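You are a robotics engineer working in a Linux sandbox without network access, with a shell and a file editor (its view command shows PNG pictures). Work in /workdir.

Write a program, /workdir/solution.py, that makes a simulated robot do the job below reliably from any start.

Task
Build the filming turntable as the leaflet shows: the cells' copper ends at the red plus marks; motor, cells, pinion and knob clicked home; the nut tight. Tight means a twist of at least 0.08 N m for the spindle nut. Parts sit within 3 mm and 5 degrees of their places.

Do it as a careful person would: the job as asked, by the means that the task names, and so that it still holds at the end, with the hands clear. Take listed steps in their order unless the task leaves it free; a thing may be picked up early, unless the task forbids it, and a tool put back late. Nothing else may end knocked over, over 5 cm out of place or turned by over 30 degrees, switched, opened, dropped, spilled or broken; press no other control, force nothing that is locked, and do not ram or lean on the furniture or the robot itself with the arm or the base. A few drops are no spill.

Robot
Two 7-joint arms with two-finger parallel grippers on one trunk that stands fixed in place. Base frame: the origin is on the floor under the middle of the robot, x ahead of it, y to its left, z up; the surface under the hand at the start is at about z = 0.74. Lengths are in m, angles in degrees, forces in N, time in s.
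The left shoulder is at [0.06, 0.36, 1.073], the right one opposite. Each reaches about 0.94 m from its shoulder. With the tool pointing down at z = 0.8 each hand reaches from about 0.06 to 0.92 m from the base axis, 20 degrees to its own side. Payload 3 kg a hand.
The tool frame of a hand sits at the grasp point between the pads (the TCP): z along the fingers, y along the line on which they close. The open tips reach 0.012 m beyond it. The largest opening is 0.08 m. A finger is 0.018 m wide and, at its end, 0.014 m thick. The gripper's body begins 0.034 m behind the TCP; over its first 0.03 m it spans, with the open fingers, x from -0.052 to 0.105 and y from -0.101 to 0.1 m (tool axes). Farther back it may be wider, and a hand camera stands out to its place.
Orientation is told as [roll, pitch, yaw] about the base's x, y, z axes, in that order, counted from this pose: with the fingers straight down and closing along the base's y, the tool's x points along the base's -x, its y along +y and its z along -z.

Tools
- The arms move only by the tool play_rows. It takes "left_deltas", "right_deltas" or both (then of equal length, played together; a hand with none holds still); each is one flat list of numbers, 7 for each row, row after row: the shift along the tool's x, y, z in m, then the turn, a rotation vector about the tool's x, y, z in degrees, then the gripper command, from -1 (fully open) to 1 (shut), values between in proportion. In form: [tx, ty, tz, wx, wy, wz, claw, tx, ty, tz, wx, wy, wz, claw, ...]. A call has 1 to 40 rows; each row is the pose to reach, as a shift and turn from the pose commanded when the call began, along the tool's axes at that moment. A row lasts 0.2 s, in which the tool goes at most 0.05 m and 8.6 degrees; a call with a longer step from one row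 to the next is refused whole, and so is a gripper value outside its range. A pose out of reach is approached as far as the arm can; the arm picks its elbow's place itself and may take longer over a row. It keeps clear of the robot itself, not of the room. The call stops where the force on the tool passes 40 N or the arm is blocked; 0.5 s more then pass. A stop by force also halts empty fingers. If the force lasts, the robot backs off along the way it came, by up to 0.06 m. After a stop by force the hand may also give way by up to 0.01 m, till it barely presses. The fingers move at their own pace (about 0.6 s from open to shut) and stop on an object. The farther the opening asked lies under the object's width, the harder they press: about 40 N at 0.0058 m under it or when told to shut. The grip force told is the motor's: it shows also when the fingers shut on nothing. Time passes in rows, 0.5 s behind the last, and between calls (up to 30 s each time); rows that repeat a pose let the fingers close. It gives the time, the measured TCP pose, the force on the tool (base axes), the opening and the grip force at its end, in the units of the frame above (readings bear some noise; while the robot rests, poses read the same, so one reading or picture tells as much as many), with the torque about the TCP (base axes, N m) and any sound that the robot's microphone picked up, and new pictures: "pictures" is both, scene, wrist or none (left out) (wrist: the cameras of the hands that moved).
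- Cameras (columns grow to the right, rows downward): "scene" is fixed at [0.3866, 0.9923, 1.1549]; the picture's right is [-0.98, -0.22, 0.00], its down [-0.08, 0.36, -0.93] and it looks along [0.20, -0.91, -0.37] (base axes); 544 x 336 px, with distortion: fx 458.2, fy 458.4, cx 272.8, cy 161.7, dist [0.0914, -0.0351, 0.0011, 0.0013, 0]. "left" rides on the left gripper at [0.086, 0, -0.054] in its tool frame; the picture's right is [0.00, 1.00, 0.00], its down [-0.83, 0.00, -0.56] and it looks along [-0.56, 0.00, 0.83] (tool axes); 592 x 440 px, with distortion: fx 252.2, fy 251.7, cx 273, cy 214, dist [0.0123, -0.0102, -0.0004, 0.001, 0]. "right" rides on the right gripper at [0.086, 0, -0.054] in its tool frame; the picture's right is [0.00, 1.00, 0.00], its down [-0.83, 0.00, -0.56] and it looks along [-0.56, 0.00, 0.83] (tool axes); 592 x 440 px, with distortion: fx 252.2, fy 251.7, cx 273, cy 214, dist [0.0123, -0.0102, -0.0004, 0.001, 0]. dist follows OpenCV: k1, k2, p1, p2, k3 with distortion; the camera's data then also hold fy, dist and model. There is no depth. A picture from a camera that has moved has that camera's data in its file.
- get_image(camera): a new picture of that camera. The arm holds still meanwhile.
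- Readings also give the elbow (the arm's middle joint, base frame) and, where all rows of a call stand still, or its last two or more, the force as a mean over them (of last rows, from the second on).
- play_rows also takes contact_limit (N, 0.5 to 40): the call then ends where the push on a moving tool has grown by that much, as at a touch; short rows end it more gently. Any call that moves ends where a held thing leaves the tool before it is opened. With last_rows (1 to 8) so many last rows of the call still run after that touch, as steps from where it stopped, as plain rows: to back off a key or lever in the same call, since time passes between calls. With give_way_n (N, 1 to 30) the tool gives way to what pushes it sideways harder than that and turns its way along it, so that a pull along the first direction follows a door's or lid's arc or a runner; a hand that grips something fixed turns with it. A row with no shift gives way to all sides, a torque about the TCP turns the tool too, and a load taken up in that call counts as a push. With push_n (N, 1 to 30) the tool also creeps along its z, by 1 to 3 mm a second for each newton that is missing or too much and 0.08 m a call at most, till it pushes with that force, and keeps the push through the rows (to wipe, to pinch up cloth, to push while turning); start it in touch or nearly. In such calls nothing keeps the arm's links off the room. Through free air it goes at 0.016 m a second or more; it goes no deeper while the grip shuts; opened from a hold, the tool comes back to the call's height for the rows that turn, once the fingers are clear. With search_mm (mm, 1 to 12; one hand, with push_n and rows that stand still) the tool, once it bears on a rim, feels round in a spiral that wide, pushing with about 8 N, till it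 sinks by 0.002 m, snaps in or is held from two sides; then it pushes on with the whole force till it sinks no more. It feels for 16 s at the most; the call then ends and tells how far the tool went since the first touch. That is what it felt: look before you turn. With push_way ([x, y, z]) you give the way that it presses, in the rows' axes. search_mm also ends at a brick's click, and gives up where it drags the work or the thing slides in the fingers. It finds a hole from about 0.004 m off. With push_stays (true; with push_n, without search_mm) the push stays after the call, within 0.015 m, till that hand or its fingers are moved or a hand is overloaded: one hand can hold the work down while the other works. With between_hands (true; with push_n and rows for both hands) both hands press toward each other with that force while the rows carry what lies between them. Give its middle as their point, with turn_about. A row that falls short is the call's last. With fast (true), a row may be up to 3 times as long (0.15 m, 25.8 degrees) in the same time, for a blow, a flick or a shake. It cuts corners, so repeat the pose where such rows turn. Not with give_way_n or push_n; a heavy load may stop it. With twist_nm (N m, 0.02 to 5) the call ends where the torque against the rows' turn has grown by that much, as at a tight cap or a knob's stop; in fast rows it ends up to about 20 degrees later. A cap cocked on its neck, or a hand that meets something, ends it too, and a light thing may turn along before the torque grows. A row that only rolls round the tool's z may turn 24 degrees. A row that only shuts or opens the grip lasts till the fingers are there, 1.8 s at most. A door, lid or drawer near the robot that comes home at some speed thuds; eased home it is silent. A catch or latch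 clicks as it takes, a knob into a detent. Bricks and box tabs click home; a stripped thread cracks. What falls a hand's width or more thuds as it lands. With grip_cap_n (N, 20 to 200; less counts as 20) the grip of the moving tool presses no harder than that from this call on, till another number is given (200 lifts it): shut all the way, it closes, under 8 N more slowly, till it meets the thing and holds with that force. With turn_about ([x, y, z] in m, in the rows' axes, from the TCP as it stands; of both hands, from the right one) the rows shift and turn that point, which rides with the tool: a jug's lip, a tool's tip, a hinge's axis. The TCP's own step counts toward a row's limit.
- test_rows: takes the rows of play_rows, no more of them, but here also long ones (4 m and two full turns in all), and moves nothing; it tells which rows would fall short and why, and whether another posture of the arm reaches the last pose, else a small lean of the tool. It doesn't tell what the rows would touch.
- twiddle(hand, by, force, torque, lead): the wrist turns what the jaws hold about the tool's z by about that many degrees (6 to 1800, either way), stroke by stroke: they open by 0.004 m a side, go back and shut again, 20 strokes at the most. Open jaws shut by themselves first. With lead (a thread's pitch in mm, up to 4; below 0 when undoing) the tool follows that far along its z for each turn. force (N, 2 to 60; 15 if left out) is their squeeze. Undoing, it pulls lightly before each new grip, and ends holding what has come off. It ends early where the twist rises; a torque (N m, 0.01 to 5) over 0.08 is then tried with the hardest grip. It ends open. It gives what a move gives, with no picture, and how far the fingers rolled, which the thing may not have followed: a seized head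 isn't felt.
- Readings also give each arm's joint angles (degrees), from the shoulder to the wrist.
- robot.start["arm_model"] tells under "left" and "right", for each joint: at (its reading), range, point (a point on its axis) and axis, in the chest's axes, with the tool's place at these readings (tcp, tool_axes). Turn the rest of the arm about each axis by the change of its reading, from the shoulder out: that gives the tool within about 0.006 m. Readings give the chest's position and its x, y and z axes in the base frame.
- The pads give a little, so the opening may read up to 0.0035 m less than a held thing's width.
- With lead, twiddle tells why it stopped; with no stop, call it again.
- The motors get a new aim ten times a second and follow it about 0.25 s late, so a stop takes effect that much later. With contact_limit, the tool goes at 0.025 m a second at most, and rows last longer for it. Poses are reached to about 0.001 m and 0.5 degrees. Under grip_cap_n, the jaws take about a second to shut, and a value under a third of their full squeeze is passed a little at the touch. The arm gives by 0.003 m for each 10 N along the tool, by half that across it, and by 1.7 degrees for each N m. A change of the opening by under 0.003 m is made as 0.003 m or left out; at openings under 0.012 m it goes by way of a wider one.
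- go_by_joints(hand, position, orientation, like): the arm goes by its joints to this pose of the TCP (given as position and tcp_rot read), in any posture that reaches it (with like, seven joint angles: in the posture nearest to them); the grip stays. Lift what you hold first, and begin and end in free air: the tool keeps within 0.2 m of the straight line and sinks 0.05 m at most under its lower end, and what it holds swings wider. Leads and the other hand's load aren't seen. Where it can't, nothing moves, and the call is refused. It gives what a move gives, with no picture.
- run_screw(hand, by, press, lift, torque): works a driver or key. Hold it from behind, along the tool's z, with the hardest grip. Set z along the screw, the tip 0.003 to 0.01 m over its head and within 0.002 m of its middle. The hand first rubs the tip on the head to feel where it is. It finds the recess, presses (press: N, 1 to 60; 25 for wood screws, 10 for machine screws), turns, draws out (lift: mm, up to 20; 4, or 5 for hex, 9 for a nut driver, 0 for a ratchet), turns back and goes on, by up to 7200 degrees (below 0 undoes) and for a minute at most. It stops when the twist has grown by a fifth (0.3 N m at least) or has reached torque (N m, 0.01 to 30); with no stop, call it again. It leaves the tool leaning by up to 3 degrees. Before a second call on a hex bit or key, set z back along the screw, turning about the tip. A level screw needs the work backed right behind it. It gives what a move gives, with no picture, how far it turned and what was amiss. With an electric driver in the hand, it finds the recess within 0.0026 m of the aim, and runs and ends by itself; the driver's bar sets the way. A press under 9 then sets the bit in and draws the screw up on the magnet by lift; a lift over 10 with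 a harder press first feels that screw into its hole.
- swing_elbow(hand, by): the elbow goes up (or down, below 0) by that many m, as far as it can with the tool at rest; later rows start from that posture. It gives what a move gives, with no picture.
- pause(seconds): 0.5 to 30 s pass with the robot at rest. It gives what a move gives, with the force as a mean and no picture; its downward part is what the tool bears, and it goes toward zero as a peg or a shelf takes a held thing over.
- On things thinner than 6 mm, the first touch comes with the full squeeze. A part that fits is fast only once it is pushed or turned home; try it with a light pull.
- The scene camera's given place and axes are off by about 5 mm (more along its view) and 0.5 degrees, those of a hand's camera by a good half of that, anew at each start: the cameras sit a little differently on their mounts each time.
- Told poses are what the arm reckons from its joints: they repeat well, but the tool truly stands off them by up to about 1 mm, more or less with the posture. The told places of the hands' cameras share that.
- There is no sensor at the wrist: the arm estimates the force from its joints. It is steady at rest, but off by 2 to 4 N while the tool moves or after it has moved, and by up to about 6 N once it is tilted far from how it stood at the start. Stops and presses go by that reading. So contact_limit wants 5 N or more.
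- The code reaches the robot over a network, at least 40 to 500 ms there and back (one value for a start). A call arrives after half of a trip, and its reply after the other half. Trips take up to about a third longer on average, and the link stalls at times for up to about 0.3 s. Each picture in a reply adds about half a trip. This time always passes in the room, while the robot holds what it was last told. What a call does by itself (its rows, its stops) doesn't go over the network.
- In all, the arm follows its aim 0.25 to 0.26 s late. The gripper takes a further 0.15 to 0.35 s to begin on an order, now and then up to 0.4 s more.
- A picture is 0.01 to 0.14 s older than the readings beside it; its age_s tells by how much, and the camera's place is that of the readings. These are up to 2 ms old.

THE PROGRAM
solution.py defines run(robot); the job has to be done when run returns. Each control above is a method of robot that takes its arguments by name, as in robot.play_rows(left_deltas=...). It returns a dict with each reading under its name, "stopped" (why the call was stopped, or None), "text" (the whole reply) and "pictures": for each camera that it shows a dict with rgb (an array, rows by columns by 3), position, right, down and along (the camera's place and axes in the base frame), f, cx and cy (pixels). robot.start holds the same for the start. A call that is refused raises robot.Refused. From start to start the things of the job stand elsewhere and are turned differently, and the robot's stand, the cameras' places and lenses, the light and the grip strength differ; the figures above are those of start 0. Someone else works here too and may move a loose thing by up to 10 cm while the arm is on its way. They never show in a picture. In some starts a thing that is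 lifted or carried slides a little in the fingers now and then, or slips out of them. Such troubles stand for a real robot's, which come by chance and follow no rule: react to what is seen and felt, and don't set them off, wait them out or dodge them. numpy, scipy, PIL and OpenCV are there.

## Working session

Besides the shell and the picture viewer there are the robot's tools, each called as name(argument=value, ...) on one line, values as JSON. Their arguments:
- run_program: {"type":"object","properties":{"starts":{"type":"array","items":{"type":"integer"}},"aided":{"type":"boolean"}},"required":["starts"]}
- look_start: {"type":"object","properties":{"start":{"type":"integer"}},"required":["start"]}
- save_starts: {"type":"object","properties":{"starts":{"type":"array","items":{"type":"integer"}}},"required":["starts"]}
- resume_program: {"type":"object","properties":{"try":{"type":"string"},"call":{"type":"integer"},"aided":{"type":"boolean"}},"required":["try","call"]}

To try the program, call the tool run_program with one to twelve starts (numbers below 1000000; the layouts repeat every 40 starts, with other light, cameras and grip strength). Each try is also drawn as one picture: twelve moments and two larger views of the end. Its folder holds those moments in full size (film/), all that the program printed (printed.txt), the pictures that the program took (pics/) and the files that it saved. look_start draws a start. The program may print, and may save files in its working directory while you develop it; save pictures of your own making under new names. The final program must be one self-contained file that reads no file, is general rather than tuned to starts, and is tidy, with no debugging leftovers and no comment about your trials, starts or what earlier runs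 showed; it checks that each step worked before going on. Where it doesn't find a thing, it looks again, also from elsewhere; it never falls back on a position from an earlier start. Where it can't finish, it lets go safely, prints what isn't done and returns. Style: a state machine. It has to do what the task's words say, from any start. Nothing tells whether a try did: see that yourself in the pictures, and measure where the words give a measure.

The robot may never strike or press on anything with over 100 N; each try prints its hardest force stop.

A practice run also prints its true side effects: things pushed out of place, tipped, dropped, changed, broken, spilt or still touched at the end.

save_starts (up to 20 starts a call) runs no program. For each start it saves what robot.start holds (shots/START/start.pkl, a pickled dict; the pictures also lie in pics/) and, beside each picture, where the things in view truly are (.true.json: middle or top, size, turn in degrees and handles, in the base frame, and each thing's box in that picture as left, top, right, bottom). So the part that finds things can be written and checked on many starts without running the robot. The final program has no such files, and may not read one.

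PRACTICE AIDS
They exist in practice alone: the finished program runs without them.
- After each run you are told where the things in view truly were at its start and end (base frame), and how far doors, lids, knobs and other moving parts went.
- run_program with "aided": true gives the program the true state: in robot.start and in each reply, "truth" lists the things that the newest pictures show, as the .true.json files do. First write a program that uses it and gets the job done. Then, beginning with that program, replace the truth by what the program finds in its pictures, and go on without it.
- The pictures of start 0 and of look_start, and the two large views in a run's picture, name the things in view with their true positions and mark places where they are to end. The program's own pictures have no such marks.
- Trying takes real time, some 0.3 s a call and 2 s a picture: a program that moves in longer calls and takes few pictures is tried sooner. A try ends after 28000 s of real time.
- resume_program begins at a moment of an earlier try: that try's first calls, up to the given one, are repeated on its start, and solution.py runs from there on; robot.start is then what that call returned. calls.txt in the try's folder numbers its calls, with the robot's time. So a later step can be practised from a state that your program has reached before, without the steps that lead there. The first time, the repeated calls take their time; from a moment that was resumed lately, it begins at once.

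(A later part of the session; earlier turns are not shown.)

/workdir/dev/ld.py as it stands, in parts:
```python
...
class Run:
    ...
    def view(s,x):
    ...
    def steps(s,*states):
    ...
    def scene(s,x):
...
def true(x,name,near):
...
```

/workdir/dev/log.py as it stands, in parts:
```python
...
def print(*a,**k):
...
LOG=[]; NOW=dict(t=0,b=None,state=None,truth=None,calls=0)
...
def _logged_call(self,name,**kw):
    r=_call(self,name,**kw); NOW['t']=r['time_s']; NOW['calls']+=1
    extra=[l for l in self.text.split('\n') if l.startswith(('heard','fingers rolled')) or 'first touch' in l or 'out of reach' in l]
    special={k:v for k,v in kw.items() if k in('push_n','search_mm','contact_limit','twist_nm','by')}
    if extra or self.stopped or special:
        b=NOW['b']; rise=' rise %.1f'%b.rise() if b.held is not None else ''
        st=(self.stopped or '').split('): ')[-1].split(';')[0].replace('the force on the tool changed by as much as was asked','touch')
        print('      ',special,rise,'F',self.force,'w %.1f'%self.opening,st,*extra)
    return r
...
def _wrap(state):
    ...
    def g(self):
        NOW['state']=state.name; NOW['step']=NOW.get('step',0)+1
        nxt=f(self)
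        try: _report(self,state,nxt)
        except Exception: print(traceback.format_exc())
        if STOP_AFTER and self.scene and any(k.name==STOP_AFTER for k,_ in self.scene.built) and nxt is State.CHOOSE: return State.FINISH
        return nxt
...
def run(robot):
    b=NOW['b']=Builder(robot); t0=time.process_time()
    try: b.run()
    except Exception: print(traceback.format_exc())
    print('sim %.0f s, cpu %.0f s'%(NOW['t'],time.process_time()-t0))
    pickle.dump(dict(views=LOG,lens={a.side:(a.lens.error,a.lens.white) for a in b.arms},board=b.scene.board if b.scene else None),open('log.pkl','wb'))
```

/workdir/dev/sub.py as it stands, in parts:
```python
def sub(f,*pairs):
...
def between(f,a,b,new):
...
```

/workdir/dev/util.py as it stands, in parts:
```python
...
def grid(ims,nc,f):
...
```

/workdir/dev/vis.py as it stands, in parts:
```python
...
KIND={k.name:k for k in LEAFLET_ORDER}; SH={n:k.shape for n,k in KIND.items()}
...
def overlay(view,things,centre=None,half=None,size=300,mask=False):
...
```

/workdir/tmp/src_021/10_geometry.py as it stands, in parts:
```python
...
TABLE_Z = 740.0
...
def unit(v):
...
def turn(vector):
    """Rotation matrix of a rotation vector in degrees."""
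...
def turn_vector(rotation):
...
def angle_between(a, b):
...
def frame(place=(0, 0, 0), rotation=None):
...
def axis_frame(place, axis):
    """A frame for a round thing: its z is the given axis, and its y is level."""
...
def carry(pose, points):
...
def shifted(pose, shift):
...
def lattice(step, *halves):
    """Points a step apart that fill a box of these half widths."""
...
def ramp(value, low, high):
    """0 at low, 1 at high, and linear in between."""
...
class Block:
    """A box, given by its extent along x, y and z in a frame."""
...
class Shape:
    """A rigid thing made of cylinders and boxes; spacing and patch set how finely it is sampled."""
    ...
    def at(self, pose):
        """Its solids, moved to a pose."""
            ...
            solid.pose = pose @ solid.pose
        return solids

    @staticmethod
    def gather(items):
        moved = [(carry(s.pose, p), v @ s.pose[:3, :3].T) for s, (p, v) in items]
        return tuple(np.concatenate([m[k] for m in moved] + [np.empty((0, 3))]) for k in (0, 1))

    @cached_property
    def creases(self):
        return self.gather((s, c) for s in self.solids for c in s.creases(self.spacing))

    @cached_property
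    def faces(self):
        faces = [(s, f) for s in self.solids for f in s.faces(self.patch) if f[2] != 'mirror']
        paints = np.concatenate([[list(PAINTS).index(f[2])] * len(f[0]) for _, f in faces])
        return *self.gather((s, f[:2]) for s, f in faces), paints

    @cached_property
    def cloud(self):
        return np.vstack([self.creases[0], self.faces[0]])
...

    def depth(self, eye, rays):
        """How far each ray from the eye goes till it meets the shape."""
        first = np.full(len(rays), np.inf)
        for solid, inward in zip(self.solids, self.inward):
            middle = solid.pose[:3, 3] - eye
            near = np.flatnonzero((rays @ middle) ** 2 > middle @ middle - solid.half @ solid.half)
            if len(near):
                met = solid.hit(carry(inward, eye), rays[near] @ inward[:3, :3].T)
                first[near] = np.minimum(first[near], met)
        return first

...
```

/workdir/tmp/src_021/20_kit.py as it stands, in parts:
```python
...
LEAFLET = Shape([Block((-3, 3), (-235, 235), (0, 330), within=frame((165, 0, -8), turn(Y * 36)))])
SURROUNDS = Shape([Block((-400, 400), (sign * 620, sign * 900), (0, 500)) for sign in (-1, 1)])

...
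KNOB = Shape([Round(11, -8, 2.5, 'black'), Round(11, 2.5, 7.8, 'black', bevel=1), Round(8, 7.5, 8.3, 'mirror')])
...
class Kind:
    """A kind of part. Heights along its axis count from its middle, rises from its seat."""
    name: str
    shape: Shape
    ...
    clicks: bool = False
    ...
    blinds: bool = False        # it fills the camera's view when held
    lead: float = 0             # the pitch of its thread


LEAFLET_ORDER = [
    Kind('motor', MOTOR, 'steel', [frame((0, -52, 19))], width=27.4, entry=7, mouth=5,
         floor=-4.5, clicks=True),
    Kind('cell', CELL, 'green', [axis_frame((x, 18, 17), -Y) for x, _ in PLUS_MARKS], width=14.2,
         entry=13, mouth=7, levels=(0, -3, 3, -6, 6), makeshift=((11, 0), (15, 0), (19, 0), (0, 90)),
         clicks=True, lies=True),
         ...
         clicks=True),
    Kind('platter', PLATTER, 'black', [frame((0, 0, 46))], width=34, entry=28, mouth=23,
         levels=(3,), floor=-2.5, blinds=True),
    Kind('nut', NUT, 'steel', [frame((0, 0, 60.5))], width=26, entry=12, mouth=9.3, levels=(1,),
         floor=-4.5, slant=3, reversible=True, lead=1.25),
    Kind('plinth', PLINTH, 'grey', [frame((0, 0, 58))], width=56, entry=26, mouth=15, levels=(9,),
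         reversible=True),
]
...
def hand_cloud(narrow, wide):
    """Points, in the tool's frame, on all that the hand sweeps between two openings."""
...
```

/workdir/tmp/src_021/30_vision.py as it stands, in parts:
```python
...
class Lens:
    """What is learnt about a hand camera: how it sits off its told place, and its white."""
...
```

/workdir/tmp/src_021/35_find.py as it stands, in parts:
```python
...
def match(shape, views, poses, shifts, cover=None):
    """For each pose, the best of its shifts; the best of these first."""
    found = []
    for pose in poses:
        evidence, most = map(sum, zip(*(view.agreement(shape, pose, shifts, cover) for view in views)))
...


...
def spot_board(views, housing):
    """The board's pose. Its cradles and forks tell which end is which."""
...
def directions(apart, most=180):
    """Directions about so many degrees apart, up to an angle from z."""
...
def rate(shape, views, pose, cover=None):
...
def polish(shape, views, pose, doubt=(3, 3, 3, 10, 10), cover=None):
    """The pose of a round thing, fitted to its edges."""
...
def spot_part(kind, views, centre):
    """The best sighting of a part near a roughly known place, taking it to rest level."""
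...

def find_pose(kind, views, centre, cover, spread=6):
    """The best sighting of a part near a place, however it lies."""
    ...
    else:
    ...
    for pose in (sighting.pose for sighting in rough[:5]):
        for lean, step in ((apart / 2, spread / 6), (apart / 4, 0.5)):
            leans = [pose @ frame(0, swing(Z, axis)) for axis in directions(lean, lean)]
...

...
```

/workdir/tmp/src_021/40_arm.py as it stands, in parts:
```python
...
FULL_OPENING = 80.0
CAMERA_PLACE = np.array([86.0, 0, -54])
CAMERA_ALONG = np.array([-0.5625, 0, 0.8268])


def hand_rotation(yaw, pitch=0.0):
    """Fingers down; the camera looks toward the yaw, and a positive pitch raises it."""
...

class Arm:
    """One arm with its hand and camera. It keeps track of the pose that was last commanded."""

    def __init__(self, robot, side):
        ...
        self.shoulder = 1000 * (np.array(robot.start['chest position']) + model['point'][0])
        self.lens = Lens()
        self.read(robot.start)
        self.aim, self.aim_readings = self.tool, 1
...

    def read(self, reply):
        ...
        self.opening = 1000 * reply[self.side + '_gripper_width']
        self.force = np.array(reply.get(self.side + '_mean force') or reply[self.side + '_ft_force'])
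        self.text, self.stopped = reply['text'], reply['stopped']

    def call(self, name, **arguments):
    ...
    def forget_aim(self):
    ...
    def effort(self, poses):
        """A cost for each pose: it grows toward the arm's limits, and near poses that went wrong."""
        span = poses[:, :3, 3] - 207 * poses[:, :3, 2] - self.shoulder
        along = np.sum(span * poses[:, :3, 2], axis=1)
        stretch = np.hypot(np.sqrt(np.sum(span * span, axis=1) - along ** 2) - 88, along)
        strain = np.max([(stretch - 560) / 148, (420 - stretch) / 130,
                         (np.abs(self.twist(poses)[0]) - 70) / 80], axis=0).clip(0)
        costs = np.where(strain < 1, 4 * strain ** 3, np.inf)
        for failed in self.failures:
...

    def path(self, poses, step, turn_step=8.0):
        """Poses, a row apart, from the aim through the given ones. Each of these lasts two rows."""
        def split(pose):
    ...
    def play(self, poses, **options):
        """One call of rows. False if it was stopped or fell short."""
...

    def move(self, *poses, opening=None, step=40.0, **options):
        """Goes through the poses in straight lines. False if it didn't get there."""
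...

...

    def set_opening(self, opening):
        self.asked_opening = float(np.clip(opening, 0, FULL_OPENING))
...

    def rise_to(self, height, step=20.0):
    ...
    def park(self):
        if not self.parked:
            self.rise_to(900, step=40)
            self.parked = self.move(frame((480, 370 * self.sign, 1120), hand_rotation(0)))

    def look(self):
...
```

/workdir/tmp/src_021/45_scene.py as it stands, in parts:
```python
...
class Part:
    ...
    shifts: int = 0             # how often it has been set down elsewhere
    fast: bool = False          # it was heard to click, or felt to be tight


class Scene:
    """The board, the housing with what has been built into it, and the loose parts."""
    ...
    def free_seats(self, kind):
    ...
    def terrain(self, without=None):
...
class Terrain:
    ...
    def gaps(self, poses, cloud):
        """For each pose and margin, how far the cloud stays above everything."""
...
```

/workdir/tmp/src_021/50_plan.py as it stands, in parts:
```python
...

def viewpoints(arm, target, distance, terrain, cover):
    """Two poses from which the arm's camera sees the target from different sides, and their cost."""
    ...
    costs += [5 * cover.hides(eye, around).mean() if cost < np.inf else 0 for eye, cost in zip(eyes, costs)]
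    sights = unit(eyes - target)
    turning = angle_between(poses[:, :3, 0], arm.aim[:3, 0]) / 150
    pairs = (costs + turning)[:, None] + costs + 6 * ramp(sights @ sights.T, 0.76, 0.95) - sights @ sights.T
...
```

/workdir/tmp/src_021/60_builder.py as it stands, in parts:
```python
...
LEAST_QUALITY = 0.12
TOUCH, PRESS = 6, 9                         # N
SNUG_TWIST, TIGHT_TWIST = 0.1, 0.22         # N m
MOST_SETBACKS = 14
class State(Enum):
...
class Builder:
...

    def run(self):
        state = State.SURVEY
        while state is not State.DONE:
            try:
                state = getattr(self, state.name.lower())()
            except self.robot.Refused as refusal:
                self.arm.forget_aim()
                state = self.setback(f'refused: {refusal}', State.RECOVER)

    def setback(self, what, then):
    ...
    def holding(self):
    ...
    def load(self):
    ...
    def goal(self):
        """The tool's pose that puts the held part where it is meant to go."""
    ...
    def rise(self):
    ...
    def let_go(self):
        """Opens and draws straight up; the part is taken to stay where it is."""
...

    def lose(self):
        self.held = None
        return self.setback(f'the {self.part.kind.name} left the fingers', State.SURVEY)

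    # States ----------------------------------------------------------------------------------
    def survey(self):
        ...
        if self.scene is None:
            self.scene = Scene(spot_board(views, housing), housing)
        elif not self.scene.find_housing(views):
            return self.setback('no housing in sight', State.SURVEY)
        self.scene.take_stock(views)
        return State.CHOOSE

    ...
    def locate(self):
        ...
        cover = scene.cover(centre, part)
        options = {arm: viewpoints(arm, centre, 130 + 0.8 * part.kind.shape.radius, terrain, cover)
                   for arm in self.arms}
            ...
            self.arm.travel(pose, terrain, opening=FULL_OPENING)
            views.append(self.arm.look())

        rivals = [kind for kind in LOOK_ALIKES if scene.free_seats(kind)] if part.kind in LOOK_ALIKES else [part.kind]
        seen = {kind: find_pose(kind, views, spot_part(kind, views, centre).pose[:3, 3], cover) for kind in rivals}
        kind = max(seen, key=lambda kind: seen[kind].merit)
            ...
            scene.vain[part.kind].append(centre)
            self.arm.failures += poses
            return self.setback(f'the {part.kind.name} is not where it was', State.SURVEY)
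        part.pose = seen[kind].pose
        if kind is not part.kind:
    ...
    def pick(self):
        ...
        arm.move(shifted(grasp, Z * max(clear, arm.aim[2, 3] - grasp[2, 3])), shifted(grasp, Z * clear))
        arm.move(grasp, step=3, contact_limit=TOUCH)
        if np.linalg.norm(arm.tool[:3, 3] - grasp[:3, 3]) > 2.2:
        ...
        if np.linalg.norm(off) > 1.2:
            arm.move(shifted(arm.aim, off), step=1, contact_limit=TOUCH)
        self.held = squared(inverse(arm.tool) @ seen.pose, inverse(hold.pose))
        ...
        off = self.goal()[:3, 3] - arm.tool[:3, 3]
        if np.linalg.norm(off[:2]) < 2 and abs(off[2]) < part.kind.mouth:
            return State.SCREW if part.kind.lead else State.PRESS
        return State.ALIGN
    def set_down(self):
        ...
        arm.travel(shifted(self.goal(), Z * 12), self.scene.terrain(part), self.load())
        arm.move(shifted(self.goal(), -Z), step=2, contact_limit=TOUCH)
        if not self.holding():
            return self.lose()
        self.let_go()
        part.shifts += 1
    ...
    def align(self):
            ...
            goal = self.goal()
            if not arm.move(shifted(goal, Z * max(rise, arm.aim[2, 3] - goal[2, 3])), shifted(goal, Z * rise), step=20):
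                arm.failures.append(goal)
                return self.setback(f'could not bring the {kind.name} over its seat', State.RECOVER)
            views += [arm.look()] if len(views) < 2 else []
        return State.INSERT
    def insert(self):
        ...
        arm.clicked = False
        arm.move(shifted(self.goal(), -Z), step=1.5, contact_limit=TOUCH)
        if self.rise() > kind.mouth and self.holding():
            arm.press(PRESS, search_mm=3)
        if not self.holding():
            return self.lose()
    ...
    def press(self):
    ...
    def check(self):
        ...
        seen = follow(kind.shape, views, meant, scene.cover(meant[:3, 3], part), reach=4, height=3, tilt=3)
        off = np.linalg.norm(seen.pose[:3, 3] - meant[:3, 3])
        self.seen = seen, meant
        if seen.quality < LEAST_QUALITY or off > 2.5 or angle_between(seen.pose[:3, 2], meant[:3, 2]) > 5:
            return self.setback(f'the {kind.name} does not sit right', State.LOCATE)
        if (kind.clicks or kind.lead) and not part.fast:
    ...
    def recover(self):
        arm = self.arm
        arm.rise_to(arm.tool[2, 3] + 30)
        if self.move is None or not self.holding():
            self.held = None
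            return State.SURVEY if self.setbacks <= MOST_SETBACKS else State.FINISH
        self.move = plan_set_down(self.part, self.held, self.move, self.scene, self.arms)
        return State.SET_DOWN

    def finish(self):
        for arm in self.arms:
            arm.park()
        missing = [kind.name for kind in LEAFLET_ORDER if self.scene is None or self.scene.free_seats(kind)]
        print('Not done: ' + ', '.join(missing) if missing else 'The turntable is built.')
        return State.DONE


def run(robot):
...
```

```bash
cd /workdir && cat > tmp/k1.py <<'EOF'
exec(open('/workdir/dev/ld.py').read())
r=Run('runs/021_start12'); ims=[]
for g in r.steps('LOCATE'):
    if g[0]['kind']!='knob': continue
    V=[r.view(x) for x in g]; c,t=true(g[0],'knob',g[0]['part'][:3,3]); print(g[0]['side'],c,t['tilt'],g[0]['part'][:3,3],[ (v.eye-c).round() for v in V])
    s0=spot_part(KIND['knob'],V,g[0]['part'][:3,3]); s=find_pose(KIND['knob'],V,s0.pose[:3,3],None); print('  spot',s0.pose[:3,3]-c,s0.quality,'find',s.pose[:3,3]-c,s.pose[:3,2],s.evidence,s.quality)
    tp=axis_frame(c,turn(Z*186)@X); tp=polish(KNOB,V,tp); q=rate(KNOB,V,tp); print('  true',q.evidence,q.quality,tp[:3,3]-c,tp[:3,2])
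    ims+=[overlay(v,[(KNOB,s.pose)],c,28,260) for v in V]
cv2.imwrite('tmp/a.png',grid(ims,4)[...,::-1])
EOF
python3 tmp/k1.py
```

```text
right [ 475. -236.  751.] 90 [ 480. -236.  746.] [array([ 63., -52., 112.]), array([-36., -65., 112.])]
  spot [ -1.   -1.3 -12.4] 0.06852784561653741 find [ 0.15 -0.86 -2.82] [-0.36  0.09 -0.93] 132.02501 0.2989455895491761
  true 181.28438 0.3842367559630821 [ 0.59  0.78 -0.41] [-0.99 -0.11  0.  ]
right [ 475. -236.  751.] 90 [ 475.09 -236.84  748.05] [array([-78.,   2., 114.]), array([-17., -77., 114.])]
  spot [ -2.01  -2.94 -15.05] 0.04576502525364683 find [ 5.15  0.59 -6.54] [-0.97 -0.22  0.11] 117.59751 0.20960947451716194
  true 192.71028 0.3673257672309161 [ 0.55  0.19 -0.01] [-0.99 -0.11 -0.  ]
right [ 475. -236.  751.] 90 [ 480.15 -235.42  744.48] [array([-12., -75., 110.]), array([-73.,   3., 110.])]
  spot [ 5.15 -0.12 -3.12] 0.028119455599494914 find [0.63 0.06 0.2 ] [-0.99 -0.1  -0.02] 190.60535 0.3694847184853845
  true 188.525 0.3646647716950577 [0.61 0.06 0.23] [-0.99 -0.1  -0.01]
left [520. -99. 756.] 0 [ 519.49 -100.24  756.87] [array([-31.,  68., 116.]), array([ 63.,  41., 116.])]
  spot [-0.51 -1.24 -0.43] 0.3788600487611573 find [-0.29 -1.44 -0.63] [0. 0. 1.] 233.93594 0.3904811219440198
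  true 47.1927 0.10583057715232395 [ 0.06 -0.77 -1.19] [-0.99 -0.15 -0.04]Traceback (most recent call last):
  File "/workdir/tmp/k1.py", line 9, in <module>
    cv2.imwrite('tmp/a.png',grid(ims,4)[...,::-1])
                            ~~~~^^^^^^^
TypeError: grid() missing 1 required positional argument: 'f'
```

View /workdir/tmp/a.png

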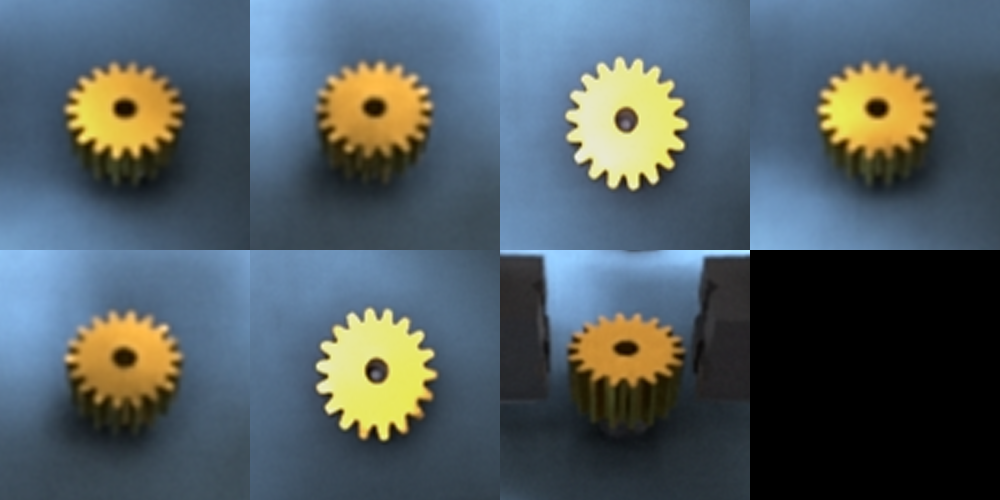

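```bash
cd /workdir && cat > dev/ik.py <<'EOF'
exec(open('/workdir/dev/ld.py').read())
class Model:
    def __init__(s,start,side):
        m=start['arm_model'][side]; s.at=np.array(m['at']); s.axis=np.array(m['axis']); s.point=1000*(np.array(m['point'])+start['chest position'])
        s.tool=frame(1000*(np.array(m['tcp'])+start['chest position']),np.array(m['tool_axes']).T); s.range=np.array(m['range'])
    def fk(s,q):
        T=np.eye(4); P=[];A=[]
        for a,p,d in zip(s.axis,s.point,q-s.at):
            P.append(carry(T,p)); A.append(T[:3,:3]@a); R=turn(unit(a)*d); T=T@frame(p-R@p,R)
        return T@s.tool,np.array(P),np.array(A)
    def step(s,q,goal,n=3):
        for _ in range(n):
            T,P,A=s.fk(q); J=np.vstack([np.cross(A,T[:3,3]-P).T/1000,A.T])
            e=np.r_[(goal[:3,3]-T[:3,3])/1000,np.radians(turn_vector(goal[:3,:3]@T[:3,:3].T))]
            q=q+np.degrees(J.T@np.linalg.solve(J@J.T+1e-5*np.eye(6),e))
        return q
EOF
cat > tmp/i1.py <<'EOF'
exec(open('/workdir/dev/ik.py').read())
st=pickle.load(open('shots/8/start.pkl','rb')); M=Model(st,'right'); D=pickle.load(open('runs/022_start8/d.pkl','rb'))
q=M.at.copy(); T=M.fk(q)[0]
for name,kw,tool,J,E,t in D:
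    if name=='play_rows':
        rows=np.reshape(kw['right_deltas'],(-1,7))
        for r in rows: q=M.step(q,T@frame(1000*r[:3],turn(r[3:6])))
        print(t,len(rows),q.round(),'real',np.round(J))
    q=np.array(J); T=M.fk(q)[0]
EOF
python3 tmp/i1.py | cut -c1-150
```

```text
1.2 3 [ -1.  -6.  -2. 142.  -0.  44.  -2.] real [ -1.  -6.  -2. 142.  -0.  44.  -2.]
3.0 6 [-1. 25. -1. 99.  1. 56. -2.] real [-1. 25. -1. 99.  1. 56. -2.]
5.4 8 [17. 33.  4. 86. -3. 61. 22.] real [17. 33.  4. 86. -3. 61. 22.]
7.2 6 [ 21.   3.   8. 130.  -1.  46.  29.] real [ 21.   4.   8. 130.  -1.  46.  29.]
8.7 4 [ 19.  20.   6. 111.  -3.  50.  27.] real [ 19.  20.   6. 111.  -3.  50.  27.]
10.9 8 [ 13.  20.  13. 111.  -6.  50. -21.] real [ 13.  20.  13. 111.  -6.  50. -21.]
13.2 8 [  6.  21.  20. 111.  -9.  50. -69.] real [  6.  21.  20. 111.  -9.  50. -69.]
15.4 8 [  -1.   22.   27.  111.  -13.   50. -117.] real [  -1.   22.   27.  111.  -13.   50. -116.]
17.6 8 [  -8.   24.   35.  110.  -17.   51. -164.] real [  -8.   24.   35.  110.  -18.   52. -163.]
19.9 8 [  -1.   22.   27.  111.  -13.   51. -116.] real [  -1.   22.   28.  111.  -13.   50. -116.]
22.1 8 [  6.  21.  20. 111.  -9.  50. -69.] real [  6.  21.  20. 111.  -9.  50. -69.]
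24.3 8 [ 12.  20.  13. 111.  -6.  50. -21.] real [ 12.  20.  13. 111.  -6.  50. -21.]
26.6 8 [ 19.  20.   7. 111.  -3.  49.  27.] real [ 19.  20.   7. 111.  -3.  50.  27.]
28.8 8 [ 25.  19.  -0. 111.   0.  50.  75.] real [ 25.  20.  -0. 111.   0.  50.  75.]
30.4 5 [ 29.  20.  -4. 111.   2.  50. 104.] real [ 29.  20.  -4. 111.   2.  50. 104.]
33.5 12 [ 19.  20.   7. 111.  -3.  50.  27.] real [ 19.  20.   7. 111.  -3.  50.  27.]
35.1 5 [15. 37.  9. 80.  6. 90. 22.] real [15. 37.  9. 81.  6. 90. 22.]
40.8 18 [ 20.  29.  15.  96. -33.  76. -42.] real [-17.  52.  67.  93. -64.  97. -28.]
45.0 18 [-47.  54.  82. 123. -95.  57. -97.] real [-47.  54.  82. 123. -95.  57. -96.]
46.6 5 [ -39.   62.   83.  106.  -64.   76. -119.] real [ -40.   62.   83.  106.  -64.   76. -119.]
51.2 20 [-33.  42.  67. 108. -45.  62.  29.] real [-33.  42.  67. 108. -44.  62.  29.]
52.7 4 [-31.  38.  64. 108. -40.  60.  51.] real [-31.  39.  64. 108. -41.  60.  50.]
54.3 5 [-18.  54.  59.  79. -26.  95.  42.] real [-18.  54.  58.  80. -26.  94.  41.]
58.6 18 [-15.  48.  63.  93. -61.  95. -29.] real [-17.  52.  67.  92. -64.  97. -28.]
62.8 18 [-47.  54.  82. 123. -95.  57. -97.] real [-47.  53.  82. 123. -95.  57. -96.]
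64.4 5 [ -39.   61.   82.  106.  -64.   76. -118.] real [ -39.   62.   83.  106.  -64.   76. -119.]
69.1 20 [-33.  42.  67. 108. -44.  62.  29.] real [-33.  42.  67. 108. -44.  62.  29.]
70.5 4 [-31.  39.  64. 108. -40.  60.  50.] real [-31.  39.  64. 109. -40.  59.  50.]
72.1 5 [-49.  52.  74. 119. -33.  39.  38.] real [-49.  52.  74. 118. -34.  39.  38.]
75.3 9 [ -7.  40.  50.  94. -51.  87.  57.] real [-16.  51.  67.  92. -64.  97.  62.]
76.9 5 [-38.  57.  79. 106. -59.  72.  60.] real [-39.  57.  79. 107. -60.  72.  60.]
81.1 2 [  7.  21.  19. 111.  -9.  50.  31.] real [  7.  21.  19. 111.  -9.  50.  31.]
84.7 7 [ 24.  40.  20.  80. -15.  62.  47.] real [-20.  77.  90.  90. -77.  90.  69.]
85.5 5 [ 10.  79.  81.  40. -76.  93.  50.] real [-20.  77.  90.  90. -77.  90.  69.]
86.4 17 [-58.  58.  75. 159. -56.  72. -26.] real [-20.  77.  90.  90. -77.  90.  69.]
88.0 5 [-40.  77.  92. 105. -77.  89.  65.] real [-40.  77.  92. 105. -77.  89.  65.]
93.9 2 [ 43.  21. -19. 111.   9.  50.  19.] real [ 43.  21. -20. 110.   8.  50.  20.]
95.9 6 [ 32.  13. -26. 123.   8.  46.   1.] real [ 30.  12. -25. 123.   7.  46.   1.]
100.6 20 [  16.   12.  -10.  123.    3.   46. -146.] real [  17.   12.  -11.  123.    3.   46. -146.]
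105.2 20 [ 45.  21. -21. 111.  10.  50.  19.] real [ 44.  21. -21. 111.  10.  50.  19.]
```

```bash
cd /workdir && cat > tmp/i2.py <<'EOF'
exec(open('/workdir/dev/ik.py').read())
class Fake:
    def __init__(s,st): s.start=st
for n in (0,32,12,8):
  st=pickle.load(open('shots/%d/start.pkl'%n,'rb')); r=Run('runs/021_start%d'%n); wall=r.board[1,3]-640
  for size,thr in ((99,999),(40,55),(20,55),(12,55),(20,40)):
    out=[]
    for side in ('right','left'):
        M=Model(st,side); arm=Arm(Fake(st),side); q=M.at.copy(); worst=[]; swings=0; last=side
        seq=[]
        for x in r.v:
            if x['side']==side: seq.append((x['t'],x['tool']))
            elif last==side: seq.append((x['t'],frame((480,370*arm.sign,1120),hand_rotation(0))))
            last=x['side']
        for t,T in seq:
            rows=list(arm.path([T],40)); arm.aim=T
            for f in range(0,len(rows),size):
                for p in rows[f:f+size]:
                    q=M.step(q,p,2); _,P,A=M.fk(q); worst.append((P[3][1]*arm.sign,t))
                w=p[:3,3]-207*p[:3,2]-arm.shoulder; across=unit(np.cross(Z,w)); lat=(P[3]-arm.shoulder)@across
                if abs(lat)>thr:
                    swings+=1
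                    for k in range(200):
                        T2,P,A=M.fk(q); J=np.vstack([np.cross(A,T2[:3,3]-P).T/1000,A.T]); nul=np.linalg.svd(J)[2][-1]
                        z=lambda d:M.fk(q+d*nul)[1][3][2]
                        g=z(1)-z(-1)
                        if abs(g)<0.35: break
                        q=M.step(q+2*np.sign(g)*nul,p,1)
        worst.sort(reverse=True); out.append('%s max %.0f at %.0f swings %d'%(side,*worst[0],swings))
    print(n,'wall %.0f'%wall,size,thr,out)
EOF
python3 tmp/i2.py
```

```text
0 wall -545 99 999 ['right max 560 at 959 swings 0', 'left max 554 at 973 swings 0']
0 wall -545 40 55 ['right max 434 at 588 swings 7', 'left max 408 at 973 swings 5']
0 wall -545 20 55 ['right max 434 at 588 swings 7', 'left max 420 at 973 swings 5']
0 wall -545 12 55 ['right max 434 at 588 swings 7', 'left max 421 at 973 swings 6']
0 wall -545 20 40 ['right max 433 at 588 swings 9', 'left max 420 at 973 swings 9']
32 wall -597 99 999 ['right max 534 at 361 swings 0', 'left max 566 at 700 swings 0']
32 wall -597 40 55 ['right max 442 at 578 swings 10', 'left max 425 at 524 swings 6']
32 wall -597 20 55 ['right max 442 at 578 swings 10', 'left max 425 at 524 swings 6']
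32 wall -597 12 55 ['right max 442 at 578 swings 8', 'left max 425 at 524 swings 6']
32 wall -597 20 40 ['right max 433 at 644 swings 14', 'left max 431 at 524 swings 13']
12 wall -596 99 999 ['right max 535 at 375 swings 0', 'left max 523 at 626 swings 0']
12 wall -596 40 55 ['right max 438 at 626 swings 4', 'left max 431 at 82 swings 15']
12 wall -596 20 55 ['right max 438 at 626 swings 4', 'left max 431 at 82 swings 15']
12 wall -596 12 55 ['right max 438 at 626 swings 4', 'left max 429 at 554 swings 17']
12 wall -596 20 40 ['right max 466 at 626 swings 11', 'left max 431 at 82 swings 18']
8 wall -644 99 999 ['right max 430 at 604 swings 0', 'left max 448 at 620 swings 0']
8 wall -644 40 55 ['right max 464 at 604 swings 6', 'left max 437 at 518 swings 7']
8 wall -644 20 55 ['right max 464 at 604 swings 6', 'left max 433 at 82 swings 7']
8 wall -644 12 55 ['right max 452 at 604 swings 6', 'left max 440 at 518 swings 7']
8 wall -644 20 40 ['right max 436 at 389 swings 13', 'left max 433 at 82 swings 10']
```

```bash
cd /workdir && for s in 32 8 12 0; do grep "plinth\|CHECK nut\|CHECK platter" runs/021_start$s/trace.txt | grep -v "SURVEY\|errors" | cut -c1-230; done; cat dev/util.py | grep -A8 "def grid"; cat dev/survey.py
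```

```text
 690 c374 CHECK platter  H [626.   40.9 748.1] yaw -2.1 q 0.03 true [625.   42.4] -2.0 | off [0.  0.  0.9] ang 0.2 q 0.56 true off [-0.9  2.  -0.1] tilt 0
 899 c406 CHECK nut  H [623.7  41.9 748.7] yaw -3.1 q 0.54 true [625.   42.1] -3.0 | off [ 1.2  0.7 -0.9] ang 0.7 q 0.66 true off [ 1.2 -0.1 -0.2] tilt 0
 905 c410 LOCATE plinth [ 755.3 -105.5  763.9] tilt 0 yaw 0  err [-0.7  0.5 -0.1] true tilt 0 yaw -68.0
 905 c410 PLAN plinth right cost 1.9 lean 0/0 seat w 56 in hand [ 0.  0. 14.]
 916 c416 PICK plinth held [ 0.1  0.  13.7] pitch 0.2 w 54.6 true [-0.2 -0.8 13.6]
 925 c422 ALIGN plinth held [ 0.1  0.  13.7] pitch 0.2 w 54.6 true [-0.7 -0.2 13.7] H [623.9  42.2 749.1] yaw -3.0 q 0.50 true [625.   42.1] -3.0 REL [ 0.  -0.2  1. ] tilt 0
 930 c423 INSERT plinth 
 930 c423 PRESS plinth 
 937 c429 CHECK plinth  H [623.6  42.1 748.9] yaw -1.6 q 0.50 true [625.   42.1] -3.0 | off [-0.4  0.4 -0.8] ang 0.8 q 0.78 true off [ 0.   0.1 -0.9] tilt 0
 943 c431 FINISH plinth 
 645 c352 CHECK platter  H [620.9  -3.4 748.1] yaw -5.1 q 0.03 true [619.9  -4.6] -5.0 | off [-0.6  0.4  0.8] ang 0.2 q 0.58 true off [-0.8 -1.5 -0.1] tilt 0
 856 c384 CHECK nut  H [619.8  -6.3 749. ] yaw -5.2 q 0.53 true [619.9  -5.6] -5.0 | off [ 0.2  0.8 -0.4] ang 0.6 q 0.65 true off [ 0.3  1.5 -0.5] tilt 0
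 862 c388 LOCATE plinth [ 781.1 -221.6  764. ] tilt 0 yaw 0  err [ 0.1 -0.6 -0. ] true tilt 0 yaw -58.0
 862 c388 PLAN plinth right cost 1.6 lean 0/0 seat w 56 in hand [ 0.  0. 14.]
 872 c394 PICK plinth held [ 0.3  0.  13.6] pitch 0.1 w 55.2 true [ 0.4  1.  13.9]
 882 c400 ALIGN plinth held [ 0.3  0.  13.6] pitch 0.1 w 55.2 true [ 0.8  0.1 14. ] H [619.9  -6.1 749.1] yaw -5.1 q 0.50 true [619.9  -5.6] -5.0 REL [-1.3 -0.1  0.7] tilt 1
 887 c401 INSERT plinth 
 887 c401 PRESS plinth 
 894 c407 CHECK plinth  H [620.1  -6.9 749.2] yaw -5.4 q 0.51 true [619.9  -5.6] -5.0 | off [ 0.9  0.6 -1.4] ang 0.0 q 0.79 true off [ 1.   1.  -1.2] tilt 0
 899 c409 FINISH plinth 
 740 c401 CHECK platter  H [623.2  44.6 747.4] yaw 0.6 q 0.02 true [623.   45.3] 1.0 | off [0.  0.1 0.8] ang 0.2 q 0.56 true off [-0.2  0.6  0.6] tilt 0
 941 c432 CHECK nut  H [623.7  42.9 748.7] yaw -0.5 q 0.51 true [624.   42.7] -1.0 | off [ 0.4 -0.4 -0.3] ang 0.3 q 0.63 true off [ 0.4 -0.4 -0.2] tilt 0
 947 c436 LOCATE plinth [710.8 -95.1 764. ] tilt 0 yaw 0  err [ 0.8 -0.1  0. ] true tilt 0 yaw 84.0
 947 c436 PLAN plinth right cost 1.0 lean 0/0 seat w 56 in hand [ 0.  0. 14.]
 958 c442 PICK plinth held [ 0.4  0.  14.1] pitch 0.0 w 55.1 true [ 0.5  0.6 14.4]
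 969 c448 ALIGN plinth held [ 0.4  0.  14.1] pitch 0.0 w 55.1 true [-0.4  0.7 14.1] H [624.5  42.8 748.9] yaw -1.0 q 0.45 true [624.   42.7] -1.0 REL [ 0.8 -0.3  0.9] tilt 1
 974 c449 INSERT plinth 
 974 c449 PRESS plinth 
 981 c455 CHECK plinth  H [624.7  43.1 749.2] yaw -0.8 q 0.49 true [624.   42.7] -1.0 | off [-0.3  1.  -1.3] ang 0.1 q 0.78 true off [-1.7  0.1 -1.2] tilt 0
 986 c457 FINISH plinth 
 628 c357 CHECK platter  H [673.2  93.2 748.3] yaw -1.5 q 0.02 true [672.   93.7] -1.0 | off [-0.1 -0.3  0.8] ang 0.2 q 0.56 true off [-1.2 -0.  -0.3] tilt 0
 916 c439 CHECK nut  H [673.7  93.7 748.9] yaw -0.9 q 0.51 true [673.   93.7] -1.0 | off [-0.1 -1.1 -1.1] ang 0.9 q 0.63 true off [-0.6  0.2 -0.4] tilt 0
 929 c445 LOCATE plinth [804.7 -85.8 763.8] tilt 0 yaw 0  err [-0.3  0.2 -0.2] true tilt 0 yaw -52.0
 929 c445 PLAN plinth right cost 4.4 lean 15/15 seat w 56 in hand [ 2.3  0.  13.7]
 939 c451 PICK plinth held [ 3.   0.  14.1] pitch -0.3 w 54.5 true [ 2.4 -0.1 14.5]
Setback: the plinth left the fingers
 942 c454 ALIGN plinth  H [673.7  93.7 748.9] yaw -0.9 q 0.51 true [673.   93.7] -1.0
 978 c477 LOCATE plinth [801.6 -87.  763.9] tilt 0 yaw 0  err [-0.4  0.  -0.1] true tilt 0 yaw -49.0
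 978 c477 PLAN plinth right cost 4.3 lean 15/15 seat w 56 in hand [ 2.3  0.  13.7]
 988 c483 PICK plinth held [ 2.7  0.  13.3] pitch -0.1 w 54.5 true [ 2.1  0.1 13.5]
 998 c489 ALIGN plinth held [ 2.7  0.  13.3] pitch -0.1 w 54.5 true [ 2.4  0.3 13.2] H [672.3  94.9 748.1] yaw -0.8 q 0.42 true [673.   93.7] -1.0 REL [ 0.1 -2.   0.2] tilt 0
1002 c490 INSERT plinth 
1002 c490 PRESS plinth 
1009 c496 CHECK plinth  H [672.4  94.1 748.5] yaw -1.2 q 0.43 true [673.   93.7] -1.0 | off [ 0.6  1.3 -0.5] ang 0.6 q 0.75 true off [ 1.1  1.8 -0.5] tilt 0
1014 c498 FINISH plinth 
def grid(ims,nc,f):
    h=max(i.shape[0] for i in ims); w=max(i.shape[1] for i in ims); nr=-(-len(ims)//nc)
    W=np.zeros((nr*h,nc*w,3),np.uint8)
    for k,i in enumerate(ims): W[k//nc*h:k//nc*h+i.shape[0],k%nc*w:k%nc*w+i.shape[1]]=i
    Image.fromarray(W).save(f)
def zoom(im,s): return cv2.resize(im,None,fx=s,fy=s,interpolation=cv2.INTER_CUBIC)
def loadpng(f):
    p=json.load(open(f[:-4]+'.json'))
    for k in ('position','right','down','along','dist'): p[k]=np.array(p[k],float)
exec(open('/workdir/dev/vis.py').read())
_peaks=peaks
def peaks(plan,count,apart,least):
    P=list(_peaks(plan,count+1,apart,0.01)); V=[plan[tuple(((p-PLAN[0,0])/2).astype(int))] for p in P]
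    print('[',' '.join('%.2f'%v for v in V[:count]),'/',' '.join('%.2f'%v for v in V[count:]),']',end=' ')
    return _peaks(plan,count,apart,least)
def report(sc,views,T):
    t0=time.time(); sc.take_stock(views)
    err=lambda p:min([np.linalg.norm(np.array(t['centre'])*1000-p.pose[:3,3]) for t in T if p.kind.name in t['name']]+[999])
    print('\n  %.1f s'%(time.time()-t0),len(sc.loose),' '.join('%s %.0f'%(p.kind.name,err(p)) for p in sc.loose))
if __name__=='__main__':
  for f in RUNS:
    if len(sys.argv)>1 and not any(a in f for a in sys.argv[1:]): continue
    d,L=loadrun(f,True); cal=pickle.load(open(f.replace('data.pkl','cal.pkl'),'rb'))
    sv=[x for x in d if x['tag']=='survey']; views=[x['view'] for x in sv]
    T={tuple(t['centre']):t for x in sv for t in x['truth']}
    report(Scene(cal['board'],cal['housing']['left']),views,list(T.values()))
```

```bash
cd /workdir && cat > tmp/ed.py <<'EOF'
exec(open('/workdir/dev/sub.py').read())
# ---- kit
sub('src/20_kit.py',
 ("SURROUNDS = Shape([Block((-400, 400), (sign * 620, sign * 900), (0, 500)) for sign in (-1, 1)])",
  "BENCH_HALF = 620        # a wall may stand at either end of the bench\nWALLS = Shape([Block((-400, 400), (sign * BENCH_HALF, sign * 900), (0, 500)) for sign in (-1, 1)])"),
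 ("frame((0, 0, 46))], width=34, entry=28, mouth=23","frame((0, 0, 46.7))], width=34, entry=27.5, mouth=22.5"),
 ("frame((0, 0, 60.5))], width=26, entry=12, mouth=9.3","frame((0, 0, 60.8))], width=26, entry=12, mouth=9"),
 ("    lead: float = 0             # the pitch of its thread\n","    lead: float = 0             # the pitch of its thread\n    leeway: float = 2.5         # how far off its seat it may seem to be\n"),
 ("levels=(9,),\n         reversible=True),","levels=(9,),\n         reversible=True, leeway=1.6),"))
sub('src/45_scene.py',("SURROUNDS","WALLS"))
# ---- find
between('src/35_find.py','def find_pose(','    found = []\n    for pose in (sighting','''def find_pose(kind, views, centre, cover):
    """The best sighting of a part near a roughly known place, however it lies."""
    shape = kind.shape
    apart = min(22.5, 300 / shape.radius)
    most = 4 * apart if shape.flat else 90 if kind.reversible else 180

    def scan(apart, shifts):
        return match(shape, views, [axis_frame(centre, axis) for axis in directions(apart, most)], shifts, cover)

    starts = spot_part(kind, views, centre), scan(min(2 * most / 3, 45), lattice(2, 14, 14, 10))[0]
    centre = max(starts, key=lambda sighting: sighting.evidence).pose[:3, 3]
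    rough = scan(apart, lattice(2, 6, 6, 6))
''')
sub('src/35_find.py',("((apart / 2, spread / 6), (apart / 4, 0.5))","((apart / 2, 1), (apart / 4, 0.5))"))
sub('src/10_geometry.py',('''    def depth(self, eye, rays):''','''    @cached_property
    def flat(self):
        return np.ptp(self.cloud[:, 2]) < self.radius / 2

    def depth(self, eye, rays):'''))
# ---- arm
sub('src/40_arm.py',
 ("CAMERA_ALONG = np.array([-0.5625, 0, 0.8268])\n","CAMERA_ALONG = np.array([-0.5625, 0, 0.8268])\nWRIST_BACK, WRIST_ASIDE = 207.0, 88.0\nTOUCH = 6                   # N\n"),
 ("class Arm:\n",'class Mishap(Exception):\n    """A move through free air did not get there."""\n\n\nclass Arm:\n'),
 ("        self.lens = Lens()\n        self.read","        self.wall = np.inf          # how far out to its side it may meet a wall\n        self.lens = Lens()\n        self.read"),
 ("        self.force = np.array(reply.get(self.side + '_mean force') or reply[self.side + '_ft_force'])\n","        self.elbow = 1000 * np.array(reply[self.side + '_elbow'])\n"),
 ("        span = poses[:, :3, 3] - 207 * poses[:, :3, 2] - self.shoulder\n","        wrists = poses[:, :3, 3] - WRIST_BACK * poses[:, :3, 2]\n        span = wrists - self.shoulder\n"),
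 ("- along ** 2) - 88, along)","- along ** 2) - WRIST_ASIDE, along)"),
 ("(420 - stretch) / 130,\n","(420 - stretch) / 130,\n                         (self.sign * wrists[:, 1] - self.wall + 200) / 90,\n"))
between('src/40_arm.py','    def move(self','    def set_opening','''    def steady_aim(self):
        """Brings the aim toward the mean of the poses read at it."""
        error = self.tool[:3, 3] - self.aim[:3, 3]
        self.aim_readings = self.aim_readings + 1 if np.linalg.norm(error) < 2 else 1
        share = 1 / min(self.aim_readings, 8)
        off = turn(share * turn_vector(self.tool[:3, :3] @ self.aim[:3, :3].T))
        self.aim = frame(self.aim[:3, 3] + share * error, off @ self.aim[:3, :3])

    def raise_elbow(self):
        """The elbow sags sideways as the hand turns; it is brought back before it can meet the room."""
        across = unit(np.cross(Z, self.tool[:3, 3] - WRIST_BACK * self.tool[:3, 2] - self.shoulder))
        if not -100 < self.sign * (self.elbow - self.shoulder) @ across < 40:
            self.call('swing_elbow', hand=self.side, by=0.12)
            self.forget_aim()

    def move(self, *poses, opening=None, step=STRIDE):
        """Goes through the poses in straight lines, in free air."""
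        if opening is not None:
            self.asked_opening = float(np.clip(opening, 0, FULL_OPENING))
        rows = list(self.path(poses, step))
        for batch in np.array_split(rows, np.ceil(len(rows) / 16)):
            if self.play(batch):
                self.steady_aim()
            stopped = self.stopped
            if step == STRIDE:
                self.raise_elbow()
            if stopped or np.linalg.norm((self.tool - batch[-1])[:3] * (15, 15, 15, 1)) > 8:
                self.failures += [] if 'held thing' in (stopped or '') else [poses[-1]]
                raise Mishap(f'the {self.side} hand did not get there: {stopped or "out of reach"}')

    def feel(self, pose, step):
        """Goes slowly toward the pose, and stops at a touch."""
        rows = list(self.path([pose], step))
        if all(self.play(batch, contact_limit=TOUCH) for batch in np.array_split(rows, np.ceil(len(rows) / 40))):
            self.steady_aim()

    def travel(self, pose, terrain, load=np.empty((0, 3)), opening=None):
        """Goes up as far as the hand and its load need to clear everything, across, and down."""
        cloud = np.vstack([hand_cloud(0, FULL_OPENING)[::2], load])
        lift = np.clip(20 - terrain.gaps(np.array([self.aim, *self.path([pose], 12)]), cloud)[:, -1].min(), 0, 200)
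        corners = [shifted(self.aim, Z * lift), shifted(pose, Z * lift)] if lift else []
        self.move(*corners, pose, opening=opening)

''')
sub('src/40_arm.py',("TOUCH = 6                   # N\n","STRIDE = 40.0               # the length of a row on long ways\nTOUCH = 6                   # N\n"),
 ("""            self.rise_to(900, step=40)
            self.parked = self.move(frame((480, 370 * self.sign, 1120), hand_rotation(0)))""",
  """            self.rise_to(900, step=STRIDE)
            self.move(frame((400, 360 * self.sign, 1100), hand_rotation(0)))
            self.parked = True"""))
# ---- builder
sub('src/60_builder.py',
 ("TOUCH, PRESS = 6, 9                         # N","PRESS = 9                                   # N"),
 ("""            except self.robot.Refused as refusal:
                self.arm.forget_aim()
                state = self.setback(f'refused: {refusal}', State.RECOVER)
""","""            except (Mishap, self.robot.Refused) as mishap:
                self.arm.forget_aim()
                state = self.setback(mishap, State.RECOVER)
        missing = [kind.name for kind in LEAFLET_ORDER if self.scene is None or self.scene.free_seats(kind)]
        print('Not done: ' + ', '.join(missing) if missing else 'The turntable is built.')
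"""),
 ("""    def lose(self):
        self.held = None
        return self.setback(f'the {self.part.kind.name} left the fingers', State.SURVEY)
""","""    def lose(self):
        return self.setback(f'the {self.part.kind.name} has slipped', State.RECOVER)
"""),
 ("""            self.scene = Scene(spot_board(views, housing), housing)
""","""            self.scene = Scene(spot_board(views, housing), housing)
            for arm in self.arms:
                arm.wall = arm.sign * self.scene.board[1, 3] + BENCH_HALF
"""),
 ("find_pose(kind, views, spot_part(kind, views, centre).pose[:3, 3], cover)","find_pose(kind, views, centre, cover)"),
 ("""            self.arm.failures += poses
            return self.setback(f'the {part.kind.name} is not where it was', State.SURVEY)
""","""            return self.setback(f'the {part.kind.name} is not where it was', State.SURVEY)
"""),
 ("""            views.append(self.arm.look())

        rivals""","""            views.append(self.arm.look())
        part.looks += poses

        rivals"""),
 ("0.8 * part.kind.shape.radius, terrain, cover)","0.8 * part.kind.shape.radius, terrain, cover, part.looks)"),
 ("arm.move(grasp, step=3, contact_limit=TOUCH)","arm.feel(grasp, step=3)"),
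 ("arm.move(shifted(arm.aim, off), step=1, contact_limit=TOUCH)","arm.feel(shifted(arm.aim, off), step=1)"),
 ("arm.move(shifted(self.goal(), -Z), step=2, contact_limit=TOUCH)\n        if not self.holding():\n            return self.lose()\n","arm.feel(shifted(self.goal(), -3 * Z), step=2)\n"),
 ("        if np.linalg.norm(off[:2]) < 2 and abs(off[2]) < part.kind.mouth:\n","        if (part.kind.clicks or part.kind.lead) and np.linalg.norm(off[:2]) < 2 and abs(off[2]) < part.kind.mouth:\n"),
 ("""            if not arm.move(shifted(goal, Z * max(rise, arm.aim[2, 3] - goal[2, 3])), shifted(goal, Z * rise), step=20):
                arm.failures.append(goal)
                return self.setback(f'could not bring the {kind.name} over its seat', State.RECOVER)
""","""            arm.move(shifted(goal, Z * max(rise, arm.aim[2, 3] - goal[2, 3])), shifted(goal, Z * rise), step=20)
"""),
 ("""        arm.move(shifted(self.goal(), -Z), step=1.5, contact_limit=TOUCH)
        if self.rise() > kind.mouth and self.holding():
            arm.press(PRESS, search_mm=3)
""","""        arm.feel(shifted(self.goal(), -Z), step=1.5)
        for options in ({}, {'search_mm': 3}):
            if self.rise() > kind.mouth and self.holding():
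                arm.press(PRESS, **options)
"""),
 ("""        off = np.linalg.norm(seen.pose[:3, 3] - meant[:3, 3])
        self.seen = seen, meant
        if seen.quality < LEAST_QUALITY or off > 2.5 or angle_between(seen.pose[:3, 2], meant[:3, 2]) > 5:
""","""        off = (seen.pose - meant)[:3, 3]
        self.seen = seen, meant
        if (seen.quality < LEAST_QUALITY or np.linalg.norm(off) > 2.6 or np.linalg.norm(off[:2]) > kind.leeway
                or angle_between(seen.pose[:3, 2], meant[:3, 2]) > 5):
"""),
 ("""        arm.rise_to(arm.tool[2, 3] + 30)
        if self.move is None or not self.holding():
            self.held = None
            return State.SURVEY if self.setbacks <= MOST_SETBACKS else State.FINISH
""","""        if arm.opening < 3:
            self.held = None
        arm.rise_to(arm.tool[2, 3] + 30)
        if self.held is None:
            return State.SURVEY if self.setbacks <= MOST_SETBACKS else State.FINISH
"""))
between('src/60_builder.py','    def finish(self','\n\ndef run(','''    def finish(self):
        if self.held is not None:
            self.arm.feel(shifted(self.arm.aim, Z * (TABLE_Z - self.arm.aim[2, 3])), step=4)
            self.let_go()
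        for arm in self.arms:
            arm.park()
        return State.DONE
''')
sub('src/45_scene.py',("    fast: bool = False          # it was heard to click, or felt to be tight\n","    fast: bool = False          # it was heard to click, or felt to be tight\n    looks: tuple = ()           # the tool's poses from which it has been looked at\n"))
sub('src/50_plan.py',("def viewpoints(arm, target, distance, terrain, cover):","def viewpoints(arm, target, distance, terrain, cover, used):"),
 ("    sights = unit(eyes - target)\n","    costs += sum(2 * ramp(np.linalg.norm(eyes - carry(pose, CAMERA_PLACE), axis=1), 50, 20) for pose in used)\n    sights = unit(eyes - target)\n"))
# ---- harness
sub('dev/log.py',
 ("NOW['calls']+=1\n    extra","NOW['calls']+=1; self.force=np.array(r.get(self.side+'_mean force') or r[self.side+'_ft_force'])\n    CALLS.append((self.side,name,kw,r['time_s'],self.tool,r[self.side+'_joint angles'],self.elbow,self.opening,self.stopped,self.force,r[self.side+'_torque'],NOW['state']))\n    if name=='swing_elbow':\n        print('       swing',self.side,self.elbow.round(),self.stopped or '',[l for l in self.text.split('\\n') if 'reach' in l] if len(CALLS)<60 else ''); return r\n    extra"),
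 ("LOG=[];","LOG=[]; CALLS=[];"),
 ("dict(views=LOG,","dict(views=LOG,calls=CALLS,"),
 ("    print('sim %.0f s, cpu %.0f s'%(NOW['t'],time.process_time()-t0))","    import resource\n    print('sim %.0f s, cpu %.0f s, rss %d MB, elbow out %s'%(NOW['t'],time.process_time()-t0,resource.getrusage(0).ru_maxrss/1024,[int(a.wall+20-max(c[6][1]*a.sign for c in CALLS if c[0]==a.side)) for a in b.arms]))"),
 ("        nxt=f(self)\n","        try: nxt=f(self)\n        except Mishap:\n            print('%4.0f c%d %s %s MISHAP at %s elbow %s'%(NOW['t'],NOW['calls'],state.name,self.part.kind.name if self.part else '',self.arm.tool[:3,3],self.arm.elbow)); raise\n"))
EOF
python3 tmp/ed.py && dev/build.sh dev/log.py && sed -i 's/cv2.imwrite.*/grid(ims,4,"tmp\/a.png")/; s/find_pose(KIND\[.knob.\],V,s0.pose\[:3,3\],None)/find_pose(KIND["knob"],V,g[0]["part"][:3,3],None)/' tmp/k1.py && time python3 tmp/k1.py
```

```text
right [ 475. -236.  751.] 90 [ 480. -236.  746.] [array([ 63., -52., 112.]), array([-36., -65., 112.])]
  spot [ -1.   -1.3 -12.4] 0.06852784561653741 find [ 0.85  0.49 -0.  ] [-0.99 -0.11 -0.04] 188.77036 0.4007690658327487
  true 181.28438 0.3842367559630821 [ 0.59  0.78 -0.41] [-0.99 -0.11  0.  ]
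right [ 475. -236.  751.] 90 [ 475.09 -236.84  748.05] [array([-78.,   2., 114.]), array([-17., -77., 114.])]
  spot [ -2.01  -2.94 -15.05] 0.04576502525364683 find [ 0.57  0.19 -0.  ] [-0.99 -0.11 -0.  ] 193.6926 0.370256890728339
  true 192.71028 0.3673257672309161 [ 0.55  0.19 -0.01] [-0.99 -0.11 -0.  ]
right [ 475. -236.  751.] 90 [ 480.15 -235.42  744.48] [array([-12., -75., 110.]), array([-73.,   3., 110.])]
  spot [ 5.15 -0.12 -3.12] 0.028119455599494914 find [0.72 0.08 0.13] [-1.   -0.09 -0.02] 194.78893 0.3776343543638265
  true 188.525 0.3646647716950577 [0.61 0.06 0.23] [-0.99 -0.1  -0.01]
left [520. -99. 756.] 0 [ 519.49 -100.24  756.87] [array([-31.,  68., 116.]), array([ 63.,  41., 116.])]
  spot [-0.51 -1.24 -0.43] 0.3788600487611573 find [-0.29 -1.44 -0.62] [0. 0. 1.] 233.93596 0.3904811709846137
  true 47.1927 0.10583057715232395 [ 0.06 -0.77 -1.19] [-0.99 -0.15 -0.04]
real	0m4.514s
user	0m6.056s
sys	0m0.214s
```

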